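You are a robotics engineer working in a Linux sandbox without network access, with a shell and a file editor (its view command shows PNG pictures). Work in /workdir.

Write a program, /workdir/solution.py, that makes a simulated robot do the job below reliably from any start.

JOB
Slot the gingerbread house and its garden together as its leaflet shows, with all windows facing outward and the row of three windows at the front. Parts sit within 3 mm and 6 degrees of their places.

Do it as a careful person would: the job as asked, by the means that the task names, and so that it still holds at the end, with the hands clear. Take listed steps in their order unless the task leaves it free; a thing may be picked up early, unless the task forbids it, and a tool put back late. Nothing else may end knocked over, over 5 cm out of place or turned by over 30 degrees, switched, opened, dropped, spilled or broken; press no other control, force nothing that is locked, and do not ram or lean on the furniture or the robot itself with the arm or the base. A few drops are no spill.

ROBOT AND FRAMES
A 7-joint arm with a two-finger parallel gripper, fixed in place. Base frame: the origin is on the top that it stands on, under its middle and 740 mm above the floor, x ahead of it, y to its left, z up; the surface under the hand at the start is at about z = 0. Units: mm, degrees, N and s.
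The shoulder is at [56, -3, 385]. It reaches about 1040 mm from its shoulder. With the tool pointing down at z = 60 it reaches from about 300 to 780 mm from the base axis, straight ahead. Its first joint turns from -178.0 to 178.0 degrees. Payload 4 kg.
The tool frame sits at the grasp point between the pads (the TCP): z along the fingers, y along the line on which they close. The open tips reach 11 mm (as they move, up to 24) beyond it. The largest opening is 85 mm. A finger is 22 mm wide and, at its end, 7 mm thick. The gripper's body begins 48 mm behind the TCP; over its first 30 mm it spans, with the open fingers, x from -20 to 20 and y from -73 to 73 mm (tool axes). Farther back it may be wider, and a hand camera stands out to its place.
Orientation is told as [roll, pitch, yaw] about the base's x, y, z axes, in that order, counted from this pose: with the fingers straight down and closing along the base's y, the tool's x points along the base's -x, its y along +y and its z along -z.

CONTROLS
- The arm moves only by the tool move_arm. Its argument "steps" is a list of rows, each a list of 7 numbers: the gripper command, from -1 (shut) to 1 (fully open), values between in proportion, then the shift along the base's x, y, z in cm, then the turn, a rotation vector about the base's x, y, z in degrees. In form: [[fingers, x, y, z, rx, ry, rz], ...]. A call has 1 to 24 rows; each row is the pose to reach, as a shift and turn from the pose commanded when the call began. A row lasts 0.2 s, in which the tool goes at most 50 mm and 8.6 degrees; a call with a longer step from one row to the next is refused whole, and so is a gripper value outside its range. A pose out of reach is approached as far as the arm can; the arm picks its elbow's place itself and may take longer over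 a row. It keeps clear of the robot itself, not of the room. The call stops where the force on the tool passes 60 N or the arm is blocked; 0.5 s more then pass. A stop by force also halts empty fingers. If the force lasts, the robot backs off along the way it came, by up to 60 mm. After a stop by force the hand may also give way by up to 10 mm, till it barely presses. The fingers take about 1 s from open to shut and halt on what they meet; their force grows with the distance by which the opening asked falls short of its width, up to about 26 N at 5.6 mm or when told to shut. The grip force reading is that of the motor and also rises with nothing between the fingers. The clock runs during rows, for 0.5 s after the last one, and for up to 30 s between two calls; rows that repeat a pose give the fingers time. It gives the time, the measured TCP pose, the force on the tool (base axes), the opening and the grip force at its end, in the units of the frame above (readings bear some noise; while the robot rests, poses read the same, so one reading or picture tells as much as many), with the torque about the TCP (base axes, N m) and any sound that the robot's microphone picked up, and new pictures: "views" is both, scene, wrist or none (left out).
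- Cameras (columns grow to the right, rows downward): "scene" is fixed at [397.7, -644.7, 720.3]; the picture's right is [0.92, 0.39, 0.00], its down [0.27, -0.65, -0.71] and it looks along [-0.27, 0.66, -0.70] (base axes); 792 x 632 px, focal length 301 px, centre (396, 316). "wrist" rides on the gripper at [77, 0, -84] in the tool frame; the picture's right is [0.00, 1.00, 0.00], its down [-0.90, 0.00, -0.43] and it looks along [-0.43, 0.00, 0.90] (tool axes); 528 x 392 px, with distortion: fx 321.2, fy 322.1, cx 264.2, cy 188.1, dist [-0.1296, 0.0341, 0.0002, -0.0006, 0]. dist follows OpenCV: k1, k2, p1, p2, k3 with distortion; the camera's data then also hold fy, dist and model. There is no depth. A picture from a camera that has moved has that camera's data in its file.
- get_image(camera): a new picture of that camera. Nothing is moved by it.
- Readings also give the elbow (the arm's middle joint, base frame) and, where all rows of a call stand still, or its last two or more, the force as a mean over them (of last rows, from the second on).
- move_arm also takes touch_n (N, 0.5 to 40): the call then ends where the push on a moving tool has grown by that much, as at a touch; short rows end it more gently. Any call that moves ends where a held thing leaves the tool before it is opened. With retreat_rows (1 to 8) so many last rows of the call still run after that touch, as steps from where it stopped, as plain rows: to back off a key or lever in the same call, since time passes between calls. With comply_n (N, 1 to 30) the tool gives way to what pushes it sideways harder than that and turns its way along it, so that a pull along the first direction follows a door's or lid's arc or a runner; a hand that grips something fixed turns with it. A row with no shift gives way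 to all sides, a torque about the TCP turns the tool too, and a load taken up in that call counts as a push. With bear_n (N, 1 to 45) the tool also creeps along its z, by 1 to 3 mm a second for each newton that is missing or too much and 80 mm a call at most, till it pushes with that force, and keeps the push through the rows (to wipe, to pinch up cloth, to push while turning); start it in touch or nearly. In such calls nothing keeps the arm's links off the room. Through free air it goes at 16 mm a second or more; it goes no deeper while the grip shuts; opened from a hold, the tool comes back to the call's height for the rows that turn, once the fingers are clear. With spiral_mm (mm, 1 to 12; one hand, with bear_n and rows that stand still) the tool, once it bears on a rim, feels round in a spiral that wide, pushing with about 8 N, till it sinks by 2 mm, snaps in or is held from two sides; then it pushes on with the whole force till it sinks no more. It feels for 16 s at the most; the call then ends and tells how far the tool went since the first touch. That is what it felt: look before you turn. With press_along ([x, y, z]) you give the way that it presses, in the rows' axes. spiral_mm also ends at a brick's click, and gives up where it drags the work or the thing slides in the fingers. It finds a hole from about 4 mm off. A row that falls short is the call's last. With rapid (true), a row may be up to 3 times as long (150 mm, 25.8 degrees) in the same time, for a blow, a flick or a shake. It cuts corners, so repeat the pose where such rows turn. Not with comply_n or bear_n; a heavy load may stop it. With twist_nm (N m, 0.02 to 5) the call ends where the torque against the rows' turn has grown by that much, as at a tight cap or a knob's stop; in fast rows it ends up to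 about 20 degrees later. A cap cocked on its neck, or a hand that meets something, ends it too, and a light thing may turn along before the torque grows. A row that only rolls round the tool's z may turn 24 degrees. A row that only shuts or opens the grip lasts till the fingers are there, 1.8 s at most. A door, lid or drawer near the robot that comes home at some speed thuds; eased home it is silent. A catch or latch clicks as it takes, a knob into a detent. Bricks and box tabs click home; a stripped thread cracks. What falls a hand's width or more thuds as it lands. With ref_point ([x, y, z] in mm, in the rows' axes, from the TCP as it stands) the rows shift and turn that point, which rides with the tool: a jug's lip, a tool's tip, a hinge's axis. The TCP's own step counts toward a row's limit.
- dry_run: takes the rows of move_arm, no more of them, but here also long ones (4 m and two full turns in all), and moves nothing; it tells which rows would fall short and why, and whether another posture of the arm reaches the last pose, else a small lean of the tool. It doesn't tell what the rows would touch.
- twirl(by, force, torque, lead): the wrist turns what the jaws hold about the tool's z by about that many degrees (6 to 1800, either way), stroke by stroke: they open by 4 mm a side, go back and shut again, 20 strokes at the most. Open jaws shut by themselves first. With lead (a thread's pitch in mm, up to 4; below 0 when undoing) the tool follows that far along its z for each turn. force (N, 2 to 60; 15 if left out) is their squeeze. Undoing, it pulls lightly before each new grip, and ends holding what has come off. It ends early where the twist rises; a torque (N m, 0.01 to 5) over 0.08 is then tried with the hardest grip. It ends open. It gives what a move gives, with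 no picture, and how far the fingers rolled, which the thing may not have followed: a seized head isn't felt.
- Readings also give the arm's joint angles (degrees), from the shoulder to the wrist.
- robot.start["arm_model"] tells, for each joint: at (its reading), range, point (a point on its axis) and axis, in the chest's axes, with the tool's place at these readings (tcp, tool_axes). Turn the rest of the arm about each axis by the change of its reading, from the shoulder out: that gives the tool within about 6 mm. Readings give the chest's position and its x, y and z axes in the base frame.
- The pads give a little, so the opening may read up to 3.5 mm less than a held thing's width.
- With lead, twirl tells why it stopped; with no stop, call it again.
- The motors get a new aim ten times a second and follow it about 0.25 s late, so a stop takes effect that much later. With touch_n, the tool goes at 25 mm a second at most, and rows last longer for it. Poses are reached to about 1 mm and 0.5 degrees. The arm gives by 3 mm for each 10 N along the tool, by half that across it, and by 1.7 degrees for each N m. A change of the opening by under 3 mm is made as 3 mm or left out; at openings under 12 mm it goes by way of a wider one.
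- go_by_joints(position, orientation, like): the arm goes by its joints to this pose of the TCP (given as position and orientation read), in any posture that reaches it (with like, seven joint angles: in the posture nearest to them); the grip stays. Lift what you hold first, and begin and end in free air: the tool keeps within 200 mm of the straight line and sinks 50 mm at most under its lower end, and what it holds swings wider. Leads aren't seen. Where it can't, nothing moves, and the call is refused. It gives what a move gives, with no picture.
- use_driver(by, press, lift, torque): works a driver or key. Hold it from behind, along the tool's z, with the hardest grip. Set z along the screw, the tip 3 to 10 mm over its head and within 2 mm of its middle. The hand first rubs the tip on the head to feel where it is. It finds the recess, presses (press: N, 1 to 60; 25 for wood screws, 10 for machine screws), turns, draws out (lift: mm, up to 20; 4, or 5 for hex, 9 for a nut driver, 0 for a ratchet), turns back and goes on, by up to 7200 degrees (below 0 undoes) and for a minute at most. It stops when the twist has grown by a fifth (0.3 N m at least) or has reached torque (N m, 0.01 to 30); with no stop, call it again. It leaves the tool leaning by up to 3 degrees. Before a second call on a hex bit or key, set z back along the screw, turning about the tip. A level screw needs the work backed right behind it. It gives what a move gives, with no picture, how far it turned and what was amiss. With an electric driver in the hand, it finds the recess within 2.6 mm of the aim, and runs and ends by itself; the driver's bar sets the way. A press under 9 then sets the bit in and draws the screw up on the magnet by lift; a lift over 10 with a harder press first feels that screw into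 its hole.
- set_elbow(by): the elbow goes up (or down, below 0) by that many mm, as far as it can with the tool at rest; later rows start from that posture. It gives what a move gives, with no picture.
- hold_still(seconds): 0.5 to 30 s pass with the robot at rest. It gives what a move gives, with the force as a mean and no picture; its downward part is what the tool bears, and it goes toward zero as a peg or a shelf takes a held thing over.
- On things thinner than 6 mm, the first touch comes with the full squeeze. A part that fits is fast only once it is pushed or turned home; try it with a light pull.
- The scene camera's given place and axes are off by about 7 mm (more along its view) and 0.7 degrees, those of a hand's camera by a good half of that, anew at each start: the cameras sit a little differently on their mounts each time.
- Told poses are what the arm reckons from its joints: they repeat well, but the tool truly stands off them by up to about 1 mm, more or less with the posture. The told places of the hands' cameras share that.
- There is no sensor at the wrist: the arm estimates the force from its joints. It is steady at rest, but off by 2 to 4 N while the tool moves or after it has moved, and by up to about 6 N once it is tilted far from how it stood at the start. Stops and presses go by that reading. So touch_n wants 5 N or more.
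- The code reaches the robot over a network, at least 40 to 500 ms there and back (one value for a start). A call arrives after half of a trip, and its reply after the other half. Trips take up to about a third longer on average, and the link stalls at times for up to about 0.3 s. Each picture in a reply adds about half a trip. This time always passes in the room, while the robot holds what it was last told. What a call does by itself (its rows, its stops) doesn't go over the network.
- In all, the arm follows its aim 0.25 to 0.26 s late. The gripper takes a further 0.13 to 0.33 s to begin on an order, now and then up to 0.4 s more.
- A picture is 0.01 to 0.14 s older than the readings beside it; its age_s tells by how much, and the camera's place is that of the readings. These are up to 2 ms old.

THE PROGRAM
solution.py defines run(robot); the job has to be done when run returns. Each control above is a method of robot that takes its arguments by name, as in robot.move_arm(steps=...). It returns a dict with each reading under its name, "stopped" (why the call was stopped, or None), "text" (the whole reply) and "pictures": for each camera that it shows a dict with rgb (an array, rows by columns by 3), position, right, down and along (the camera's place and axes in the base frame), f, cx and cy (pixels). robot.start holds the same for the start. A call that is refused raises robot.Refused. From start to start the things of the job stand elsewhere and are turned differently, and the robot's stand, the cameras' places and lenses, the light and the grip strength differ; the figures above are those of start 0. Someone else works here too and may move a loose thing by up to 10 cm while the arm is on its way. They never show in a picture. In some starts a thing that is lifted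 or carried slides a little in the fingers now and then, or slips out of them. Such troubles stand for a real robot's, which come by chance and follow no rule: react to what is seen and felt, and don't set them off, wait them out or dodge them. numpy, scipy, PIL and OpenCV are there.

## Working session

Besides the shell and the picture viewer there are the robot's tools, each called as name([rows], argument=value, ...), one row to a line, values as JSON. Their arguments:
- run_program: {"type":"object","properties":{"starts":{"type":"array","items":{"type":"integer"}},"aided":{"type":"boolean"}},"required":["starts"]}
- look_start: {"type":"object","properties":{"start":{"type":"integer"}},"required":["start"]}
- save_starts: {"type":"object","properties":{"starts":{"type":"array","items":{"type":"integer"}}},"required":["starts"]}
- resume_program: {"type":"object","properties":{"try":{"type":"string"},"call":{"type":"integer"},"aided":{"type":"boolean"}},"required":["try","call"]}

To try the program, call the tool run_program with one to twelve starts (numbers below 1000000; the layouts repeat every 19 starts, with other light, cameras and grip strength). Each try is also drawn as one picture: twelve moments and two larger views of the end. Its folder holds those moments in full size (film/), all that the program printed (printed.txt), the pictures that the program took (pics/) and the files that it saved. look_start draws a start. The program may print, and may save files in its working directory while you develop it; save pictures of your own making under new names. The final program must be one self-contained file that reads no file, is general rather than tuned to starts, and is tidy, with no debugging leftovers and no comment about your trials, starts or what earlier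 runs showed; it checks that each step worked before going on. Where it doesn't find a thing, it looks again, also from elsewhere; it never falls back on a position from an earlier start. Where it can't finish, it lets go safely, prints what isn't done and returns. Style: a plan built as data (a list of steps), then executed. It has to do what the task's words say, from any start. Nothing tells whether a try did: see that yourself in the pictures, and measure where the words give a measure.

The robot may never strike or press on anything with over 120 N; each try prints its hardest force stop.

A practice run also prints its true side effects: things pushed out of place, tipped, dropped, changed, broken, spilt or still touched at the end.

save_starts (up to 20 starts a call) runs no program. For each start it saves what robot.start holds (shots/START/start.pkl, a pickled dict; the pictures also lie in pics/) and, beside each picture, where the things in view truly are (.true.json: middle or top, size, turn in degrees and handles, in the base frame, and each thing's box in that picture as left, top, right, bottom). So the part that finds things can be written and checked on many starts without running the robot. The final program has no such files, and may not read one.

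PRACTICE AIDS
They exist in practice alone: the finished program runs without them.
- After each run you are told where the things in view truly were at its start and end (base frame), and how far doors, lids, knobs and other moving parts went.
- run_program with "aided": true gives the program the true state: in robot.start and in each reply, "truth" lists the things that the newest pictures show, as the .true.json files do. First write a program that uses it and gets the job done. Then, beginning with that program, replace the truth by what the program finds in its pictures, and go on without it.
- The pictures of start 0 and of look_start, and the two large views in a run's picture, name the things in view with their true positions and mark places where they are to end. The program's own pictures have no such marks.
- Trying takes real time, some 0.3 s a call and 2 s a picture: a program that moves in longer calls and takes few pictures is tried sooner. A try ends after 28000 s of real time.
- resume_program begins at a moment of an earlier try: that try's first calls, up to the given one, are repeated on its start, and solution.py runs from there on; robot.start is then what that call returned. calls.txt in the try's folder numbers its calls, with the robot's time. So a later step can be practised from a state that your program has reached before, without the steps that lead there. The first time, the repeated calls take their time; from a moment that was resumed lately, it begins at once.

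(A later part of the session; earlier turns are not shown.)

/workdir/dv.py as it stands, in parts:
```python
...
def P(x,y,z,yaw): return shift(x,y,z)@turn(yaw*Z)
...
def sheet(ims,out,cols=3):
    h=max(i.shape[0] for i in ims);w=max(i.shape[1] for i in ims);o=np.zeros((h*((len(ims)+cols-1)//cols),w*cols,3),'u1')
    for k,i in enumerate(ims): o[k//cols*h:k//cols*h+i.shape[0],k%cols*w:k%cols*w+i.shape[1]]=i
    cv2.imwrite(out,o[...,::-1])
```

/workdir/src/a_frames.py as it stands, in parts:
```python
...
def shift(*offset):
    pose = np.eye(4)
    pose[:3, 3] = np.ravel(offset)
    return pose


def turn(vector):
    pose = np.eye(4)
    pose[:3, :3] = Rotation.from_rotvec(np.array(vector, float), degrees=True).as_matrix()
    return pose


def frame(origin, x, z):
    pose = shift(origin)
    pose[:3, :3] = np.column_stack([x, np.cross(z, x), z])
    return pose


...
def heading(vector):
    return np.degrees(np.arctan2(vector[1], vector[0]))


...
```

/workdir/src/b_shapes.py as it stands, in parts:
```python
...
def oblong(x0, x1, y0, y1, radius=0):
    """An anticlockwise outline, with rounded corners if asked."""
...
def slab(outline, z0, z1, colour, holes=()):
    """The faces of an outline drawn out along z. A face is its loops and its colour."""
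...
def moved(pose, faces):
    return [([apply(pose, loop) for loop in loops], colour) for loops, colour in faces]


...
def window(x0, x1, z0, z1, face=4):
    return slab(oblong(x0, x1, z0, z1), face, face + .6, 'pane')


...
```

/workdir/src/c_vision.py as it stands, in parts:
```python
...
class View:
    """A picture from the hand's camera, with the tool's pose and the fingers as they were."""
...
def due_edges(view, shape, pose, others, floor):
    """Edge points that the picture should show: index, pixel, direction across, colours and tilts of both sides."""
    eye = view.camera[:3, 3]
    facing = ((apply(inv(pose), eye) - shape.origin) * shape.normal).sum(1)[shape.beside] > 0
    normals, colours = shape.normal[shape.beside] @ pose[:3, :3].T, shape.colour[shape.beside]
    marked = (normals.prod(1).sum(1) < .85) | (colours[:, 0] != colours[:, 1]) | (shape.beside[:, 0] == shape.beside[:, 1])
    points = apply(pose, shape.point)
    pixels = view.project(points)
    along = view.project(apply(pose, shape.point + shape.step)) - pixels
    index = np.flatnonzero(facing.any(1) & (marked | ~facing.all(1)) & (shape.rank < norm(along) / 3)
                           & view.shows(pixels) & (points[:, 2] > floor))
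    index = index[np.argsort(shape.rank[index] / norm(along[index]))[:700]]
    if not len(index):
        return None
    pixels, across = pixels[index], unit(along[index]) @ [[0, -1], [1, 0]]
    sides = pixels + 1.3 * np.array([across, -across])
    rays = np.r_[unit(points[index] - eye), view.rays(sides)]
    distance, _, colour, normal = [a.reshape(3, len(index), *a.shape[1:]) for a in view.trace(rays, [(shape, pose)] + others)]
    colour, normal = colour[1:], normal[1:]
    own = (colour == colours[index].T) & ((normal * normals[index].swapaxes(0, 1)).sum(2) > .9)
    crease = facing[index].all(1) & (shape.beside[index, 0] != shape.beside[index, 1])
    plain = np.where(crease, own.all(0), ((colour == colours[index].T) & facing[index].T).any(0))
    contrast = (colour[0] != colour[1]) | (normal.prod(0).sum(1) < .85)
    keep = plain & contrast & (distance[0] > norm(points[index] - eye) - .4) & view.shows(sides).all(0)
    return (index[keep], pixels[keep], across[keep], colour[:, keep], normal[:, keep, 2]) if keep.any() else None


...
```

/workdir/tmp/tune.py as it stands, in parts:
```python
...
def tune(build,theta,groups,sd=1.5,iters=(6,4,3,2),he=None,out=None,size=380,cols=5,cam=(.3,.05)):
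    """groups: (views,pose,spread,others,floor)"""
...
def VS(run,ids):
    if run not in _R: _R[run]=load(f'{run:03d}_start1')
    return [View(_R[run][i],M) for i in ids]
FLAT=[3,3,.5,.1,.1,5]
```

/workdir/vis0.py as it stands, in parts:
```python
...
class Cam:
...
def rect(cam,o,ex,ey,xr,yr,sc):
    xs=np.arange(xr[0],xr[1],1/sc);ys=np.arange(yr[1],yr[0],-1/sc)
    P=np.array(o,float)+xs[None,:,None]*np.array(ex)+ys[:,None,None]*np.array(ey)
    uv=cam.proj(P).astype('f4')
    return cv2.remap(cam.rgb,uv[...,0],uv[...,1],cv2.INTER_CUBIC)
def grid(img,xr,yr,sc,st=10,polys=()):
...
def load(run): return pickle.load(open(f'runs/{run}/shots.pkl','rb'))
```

View /workdir/tmp/m3.png

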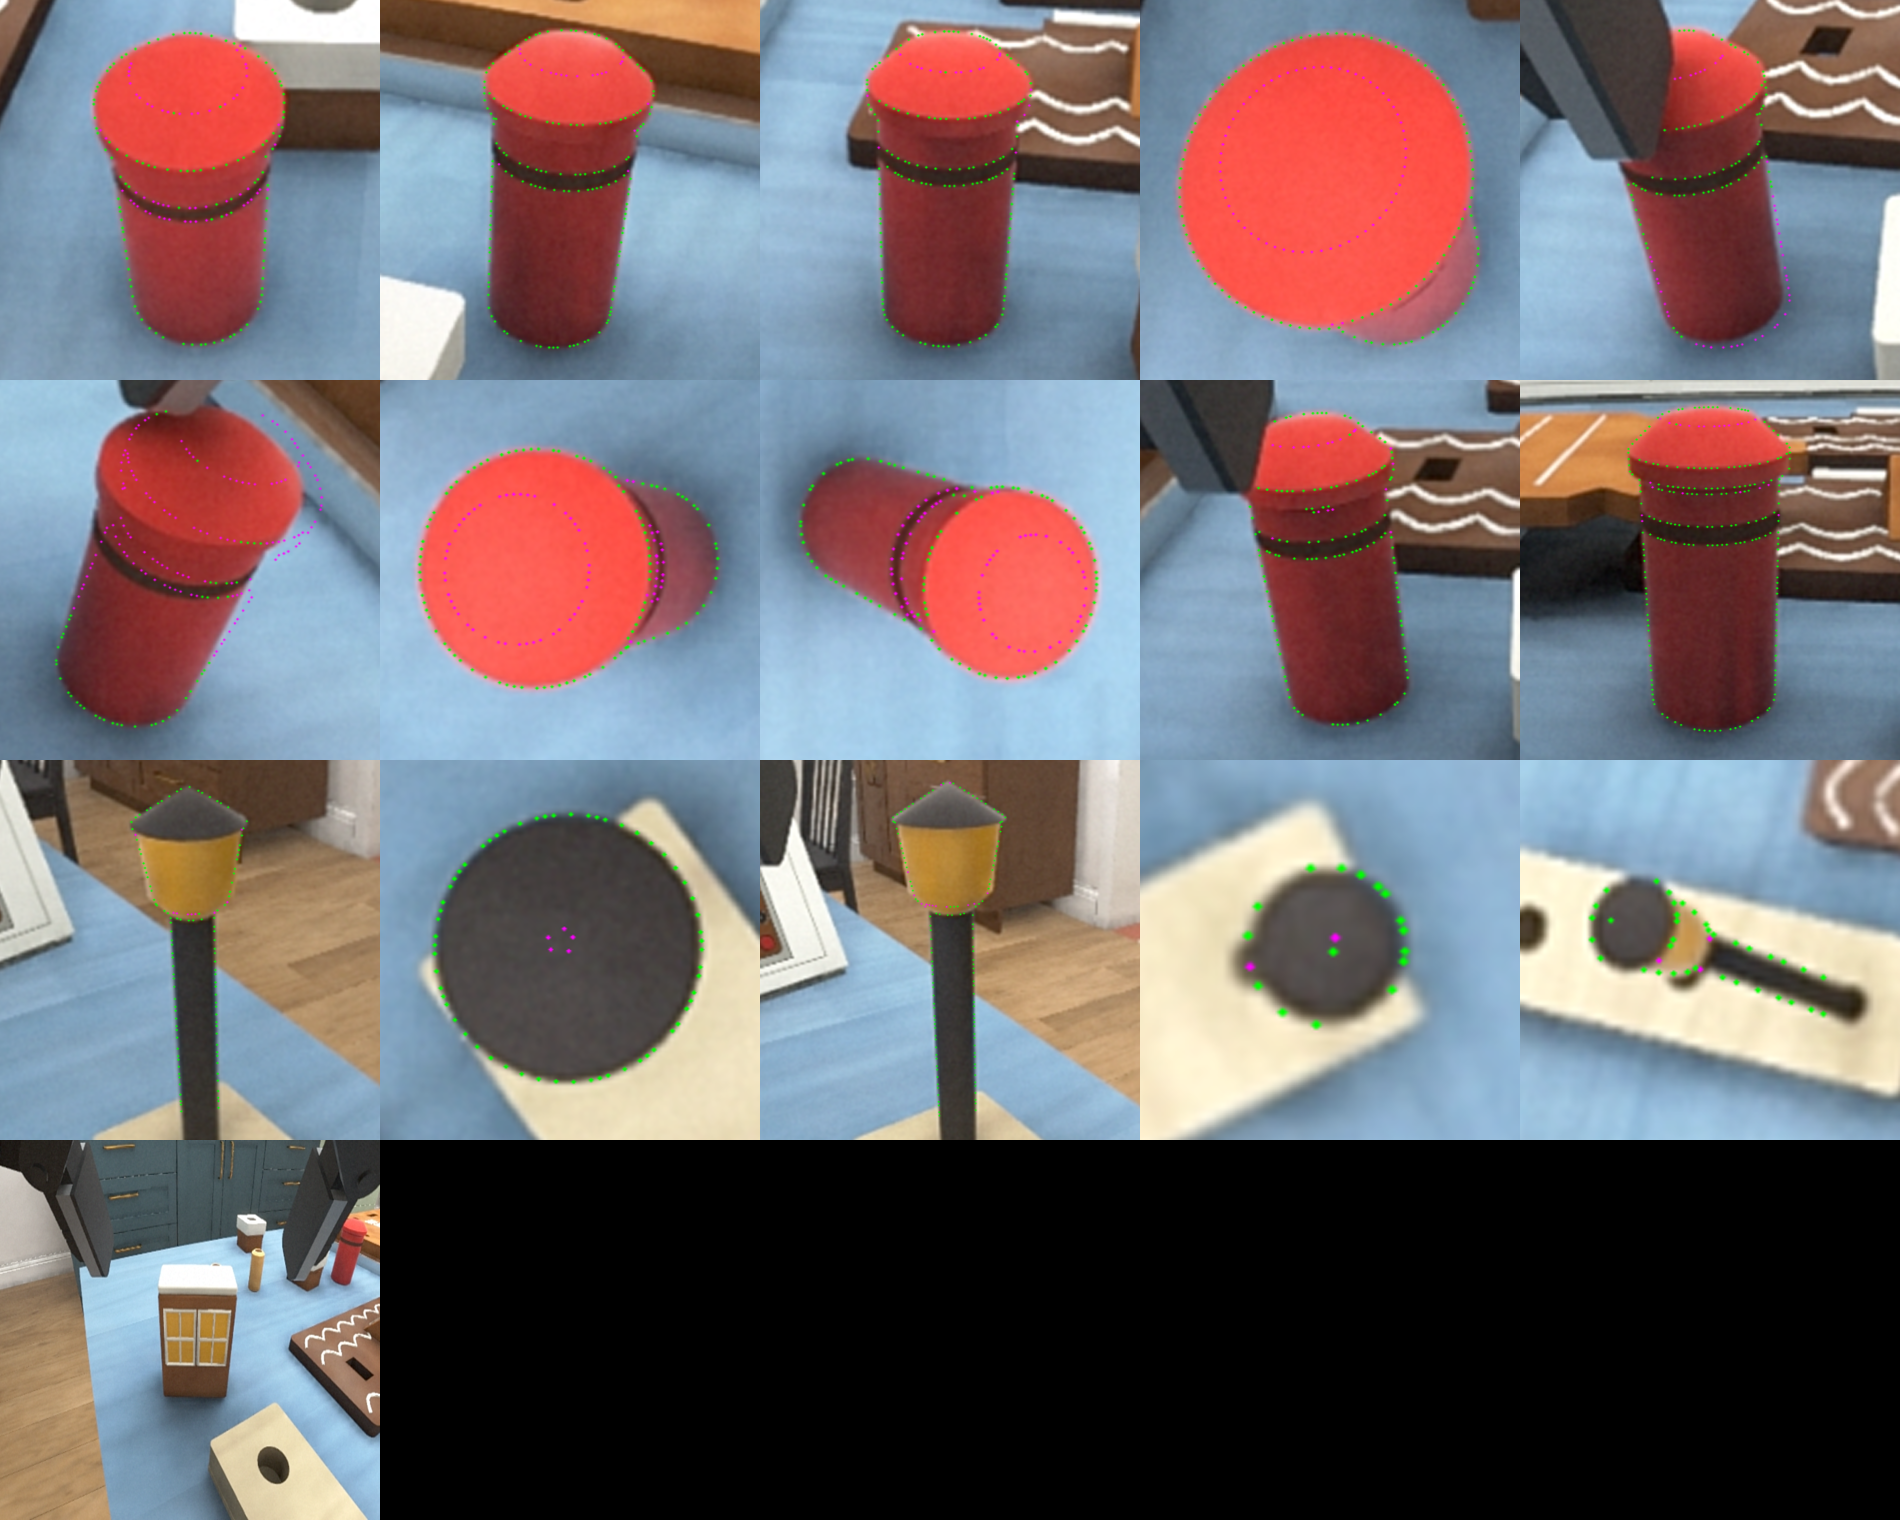

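```bash
cd /workdir; sed -i 's/(normals.prod(1).sum(1) < .85) |/(normals.prod(1).sum(1) < .65) |/; s/(normal.prod(0).sum(1) < .85)/(normal.prod(0).sum(1) < .65)/' src/c_vision.py; cat > tmp/t5.py <<'E'
exec(open('tmp/tune.py').read())
def roof(w,y0,y1,r,tw,ty,t,hx,hw,h0,h1,bw,b0,b1,bz,d0,d1,ay,az,dw,wx,w0,w1):
    outline = oblong(-w, w, y0, y1, r)
    outline = np.r_[outline[:5], [(tw, y1), (tw, ty), (-tw, ty), (-tw, y1)], outline[5:]]
    faces = slab(outline, 0, t, 'chocolate', [oblong(x - hw, x + hw, h0, h1) for x in (-hx, hx)])
    faces += slab(oblong(-bw, bw, b0, b1), t+.01, bz, 'icing')
    faces += moved(frame((0, 0, 0), Y, X), slab(np.array([(d0, t), (d1, t), (ay, az)]), -dw, dw, 'ginger'))
    return faces + moved(shift(0, d0, t) @ turn(heading((ay-d0,az-t)) * X), window(-wx, wx, w0, w1, 0))
tune(roof,dict(w=80,y0=-40,y1=30.5,r=3,tw=38.5,ty=40,t=7,hx=54,hw=5,h0=-6,h1=9.5,bw=36,b0=37,b1=41,bz=9.5,d0=-19.5,d1=18.5,ay=-5.1,az=26,dw=16,wx=12,w0=4,w1=20),
  [(VS(13,[21,22,23,24,25])+VS(5,[24,25,26,27,28]),P(572,61,0,44.6),FLAT,[],-1)],out='tmp/m1.png',sd=2,size=470,cols=4)
S=load('005_start1');v=View(S[20],M);R=P(39,-328,0,47)
from vis0 import Cam,rect,grid
he=np.load('tmp/he5.npy');ims=[]
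for i,z in ((20,17),(21,17),(21,5)):
    c=Cam(S[i]['pictures']['wrist'],he);ims.append(grid(rect(c,R[:3,3]+z*Z,R[:3,0],R[:3,1],(-100,260),(-300,40),1.75),(-100,260),(-300,40),1.75,20))
sheet(ims,'tmp/m2.png',3)
E
PYTHONPATH=. python tmp/t5.py
```

```text
Traceback (most recent call last):
  File "/workdir/tmp/t5.py", line 1, in <module>
    exec(open('tmp/tune.py').read())
    ~~~~^^^^^^^^^^^^^^^^^^^^^^^^^^^^
  File "<string>", line 1, in <module>
  File "<string>", line 3, in <module>
  File "all", line 10, in <module>
    [(VS(13,[21,22,23,24,25])+VS(5,[24,25,26,27,28]),P(572,61,0,44.6),FLAT,[],-1)],out='tmp/m1.png',sd=2,size=470,cols=4)
    ^^^^^^^^
ModuleNotFoundError: No module named 'cv2'
```

```bash
cd /workdir; echo $PYTHONPATH; sed -i '1i import sys;sys.path.insert(0,".")' tmp/t5.py; python tmp/t5.py
```

```text
w=79.91(0.08) y0=-39.03(0.60) y1=31.88(0.60) r=4.01(0.05) tw=38.86(0.04) ty=41.18(0.60) t=7.73(0.03) hx=53.98(0.05) hw=4.99(0.01) h0=-5.13(0.60) h1=10.91(0.60) bw=36.10(0.05) b0=38.37(0.60) b1=42.32(0.60) bz=9.29(0.06) d0=-18.47(0.60) d1=20.42(0.60) ay=-5.55(0.60) az=26.36(0.06) dw=15.78(0.02) wx=11.62(0.02) w0=3.32(0.05) w1=19.58(0.05)
med res 0.133 poses [573.03  60.4    0.62   0.    -0.01  44.56] cam [0.11 0.14 0.1  0.04 0.03 0.02] H [-0. -0.  0. -0.  0.  0.]
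```

View /workdir/tmp/m1.png

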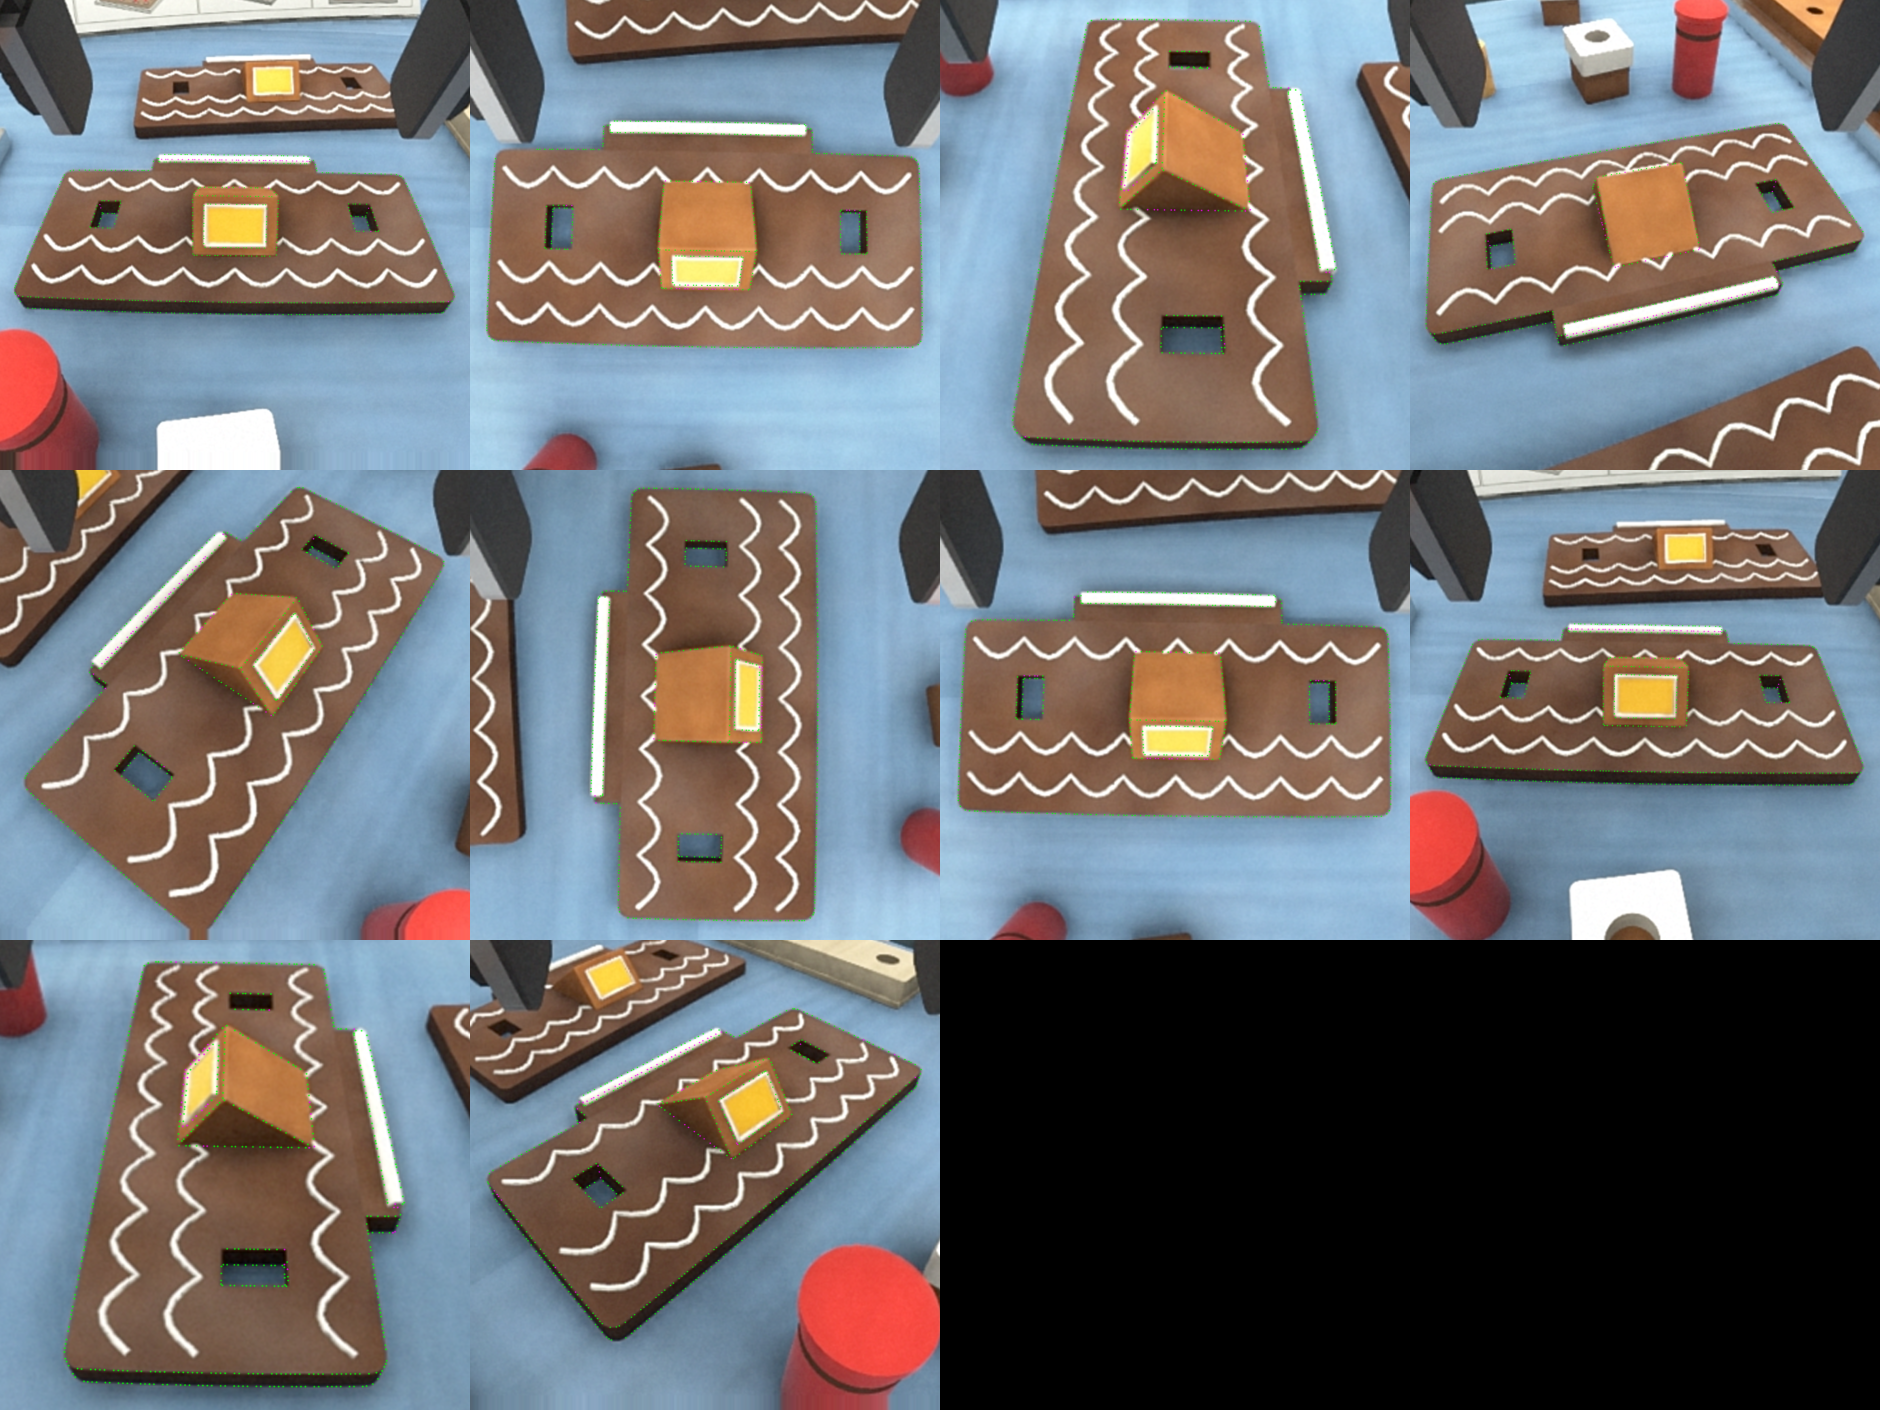

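View /workdir/tmp/m2.png

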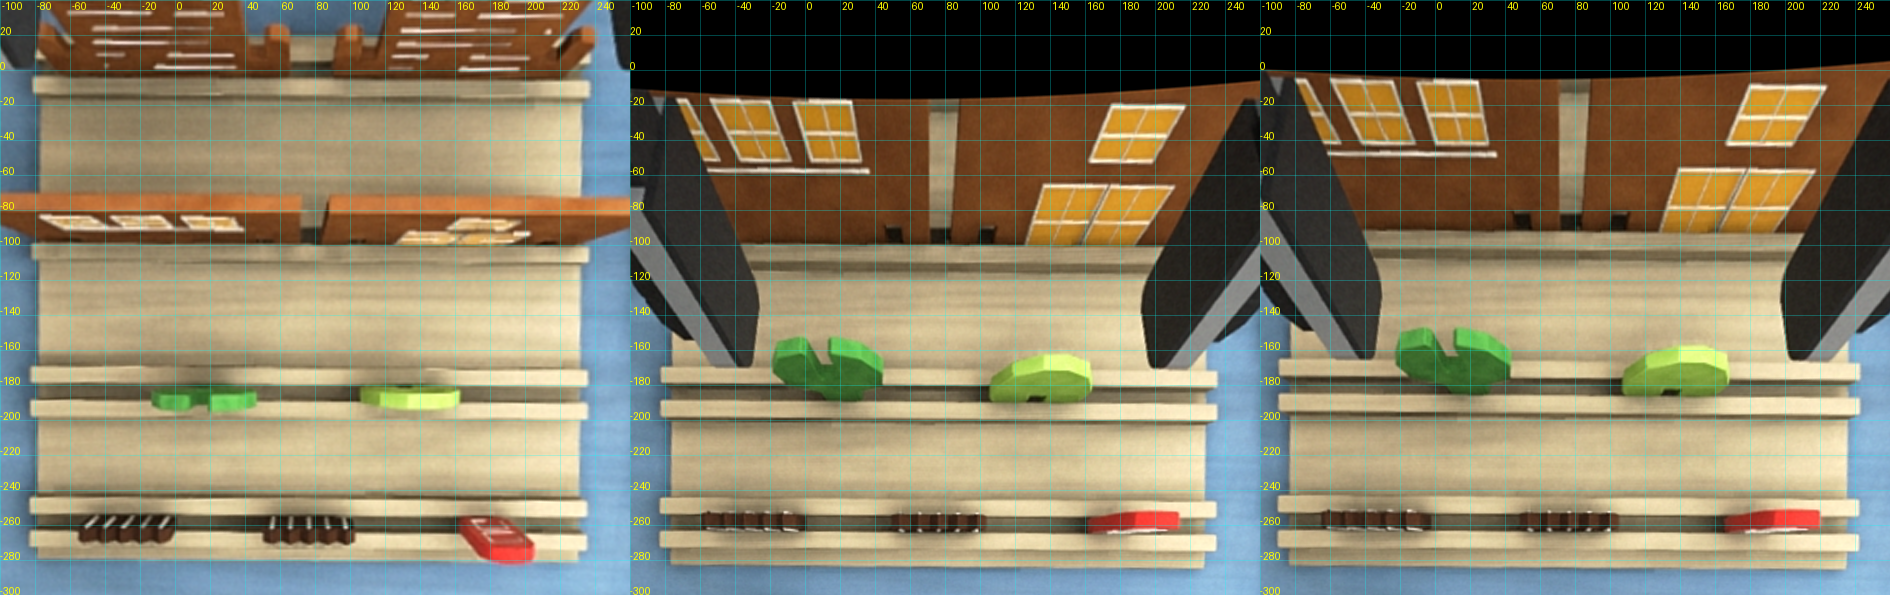

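```bash
cd /workdir; ls -la . src tmp | head -100; wc -l src/*
```

```text
.:
total 76
drwxr-xr-x  8 agent agent  4096 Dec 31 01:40 .
drwxr-xr-x 22 root  root   4096 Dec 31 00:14 ..
-rw-r--r--  1 agent agent  3431 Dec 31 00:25 devlib.py
-rw-r--r--  1 agent agent  1670 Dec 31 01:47 dv.py
drwxr-xr-x  2 agent agent  4096 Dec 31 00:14 pics
drwxr-xr-x 14 agent agent  4096 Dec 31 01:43 runs
drwxr-xr-x 21 agent agent  4096 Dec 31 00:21 shots
-rw-r--r--  1 agent agent 22139 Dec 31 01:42 solution.py
drwxr-xr-x  2 agent agent  4096 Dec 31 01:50 src
drwxr-xr-x  3 agent agent  4096 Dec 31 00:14 start0
drwxr-xr-x  2 agent agent  4096 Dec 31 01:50 tmp
-rw-r--r--  1 agent agent  1873 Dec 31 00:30 vis0.py

src:
total 60
drwxr-xr-x 2 agent agent  4096 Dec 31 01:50 .
drwxr-xr-x 8 agent agent  4096 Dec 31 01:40 ..
-rw-r--r-- 1 agent agent  1832 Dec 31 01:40 a_frames.py
-rw-r--r-- 1 agent agent 12311 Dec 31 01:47 b_shapes.py
-rw-r--r-- 1 agent agent  4828 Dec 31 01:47 c_search.py
-rw-r--r-- 1 agent agent 10799 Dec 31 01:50 c_vision.py
-rw-r--r-- 1 agent agent    97 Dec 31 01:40 d0.py
-rw-r--r-- 1 agent agent  4682 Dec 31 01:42 e_arm.py

tmp:
total 19812
drwxr-xr-x 2 agent agent    4096 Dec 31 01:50 .
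drwxr-xr-x 8 agent agent    4096 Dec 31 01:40 ..
-rw-r--r-- 1 agent agent 2370806 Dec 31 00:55 a.png
-rw-r--r-- 1 agent agent 1377338 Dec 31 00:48 b.png
-rw-r--r-- 1 agent agent    3012 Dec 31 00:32 ba.py
-rw-r--r-- 1 agent agent     507 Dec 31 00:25 ex1.py
-rw-r--r-- 1 agent agent    1518 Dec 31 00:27 ex2.py
-rw-r--r-- 1 agent agent    1498 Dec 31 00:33 ex3.py
-rw-r--r-- 1 agent agent    1670 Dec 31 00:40 ex4.py
-rw-r--r-- 1 agent agent    1275 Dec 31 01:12 ex5.py
-rw-r--r-- 1 agent agent    2391 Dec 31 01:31 ex6.py
-rw-r--r-- 1 agent agent    2856 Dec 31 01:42 ex7.py
-rw-r--r-- 1 agent agent     632 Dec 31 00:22 geo.py
-rw-r--r-- 1 agent agent     176 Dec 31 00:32 he5.npy
-rw-r--r-- 1 agent agent 1236033 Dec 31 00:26 l0.png
-rw-r--r-- 1 agent agent 2820205 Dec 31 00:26 l1.png
-rw-r--r-- 1 agent agent 2828994 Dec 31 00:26 l2.png
-rw-r--r-- 1 agent agent 2639104 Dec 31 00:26 l3.png
-rw-r--r-- 1 agent agent 3013184 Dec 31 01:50 m1.png
-rw-r--r-- 1 agent agent 1396645 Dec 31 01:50 m2.png
-rw-r--r-- 1 agent agent 2507205 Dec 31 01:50 m3.png
-rw-r--r-- 1 agent agent     375 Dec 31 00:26 mont.py
-rw-r--r-- 1 agent agent     474 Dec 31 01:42 rec.py
-rw-r--r-- 1 agent agent     762 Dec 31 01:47 t1.py
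-rw-r--r-- 1 agent agent     927 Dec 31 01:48 t2.py
-rw-r--r-- 1 agent agent    1177 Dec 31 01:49 t3.py
-rw-r--r-- 1 agent agent     821 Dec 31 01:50 t4.py
-rw-r--r-- 1 agent agent    1259 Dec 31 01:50 t5.py
-rw-r--r-- 1 agent agent    3626 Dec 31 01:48 tune.py
   75 src/a_frames.py
  258 src/b_shapes.py
   78 src/c_search.py
  187 src/c_vision.py
    2 src/d0.py
   99 src/e_arm.py
  699 total
```

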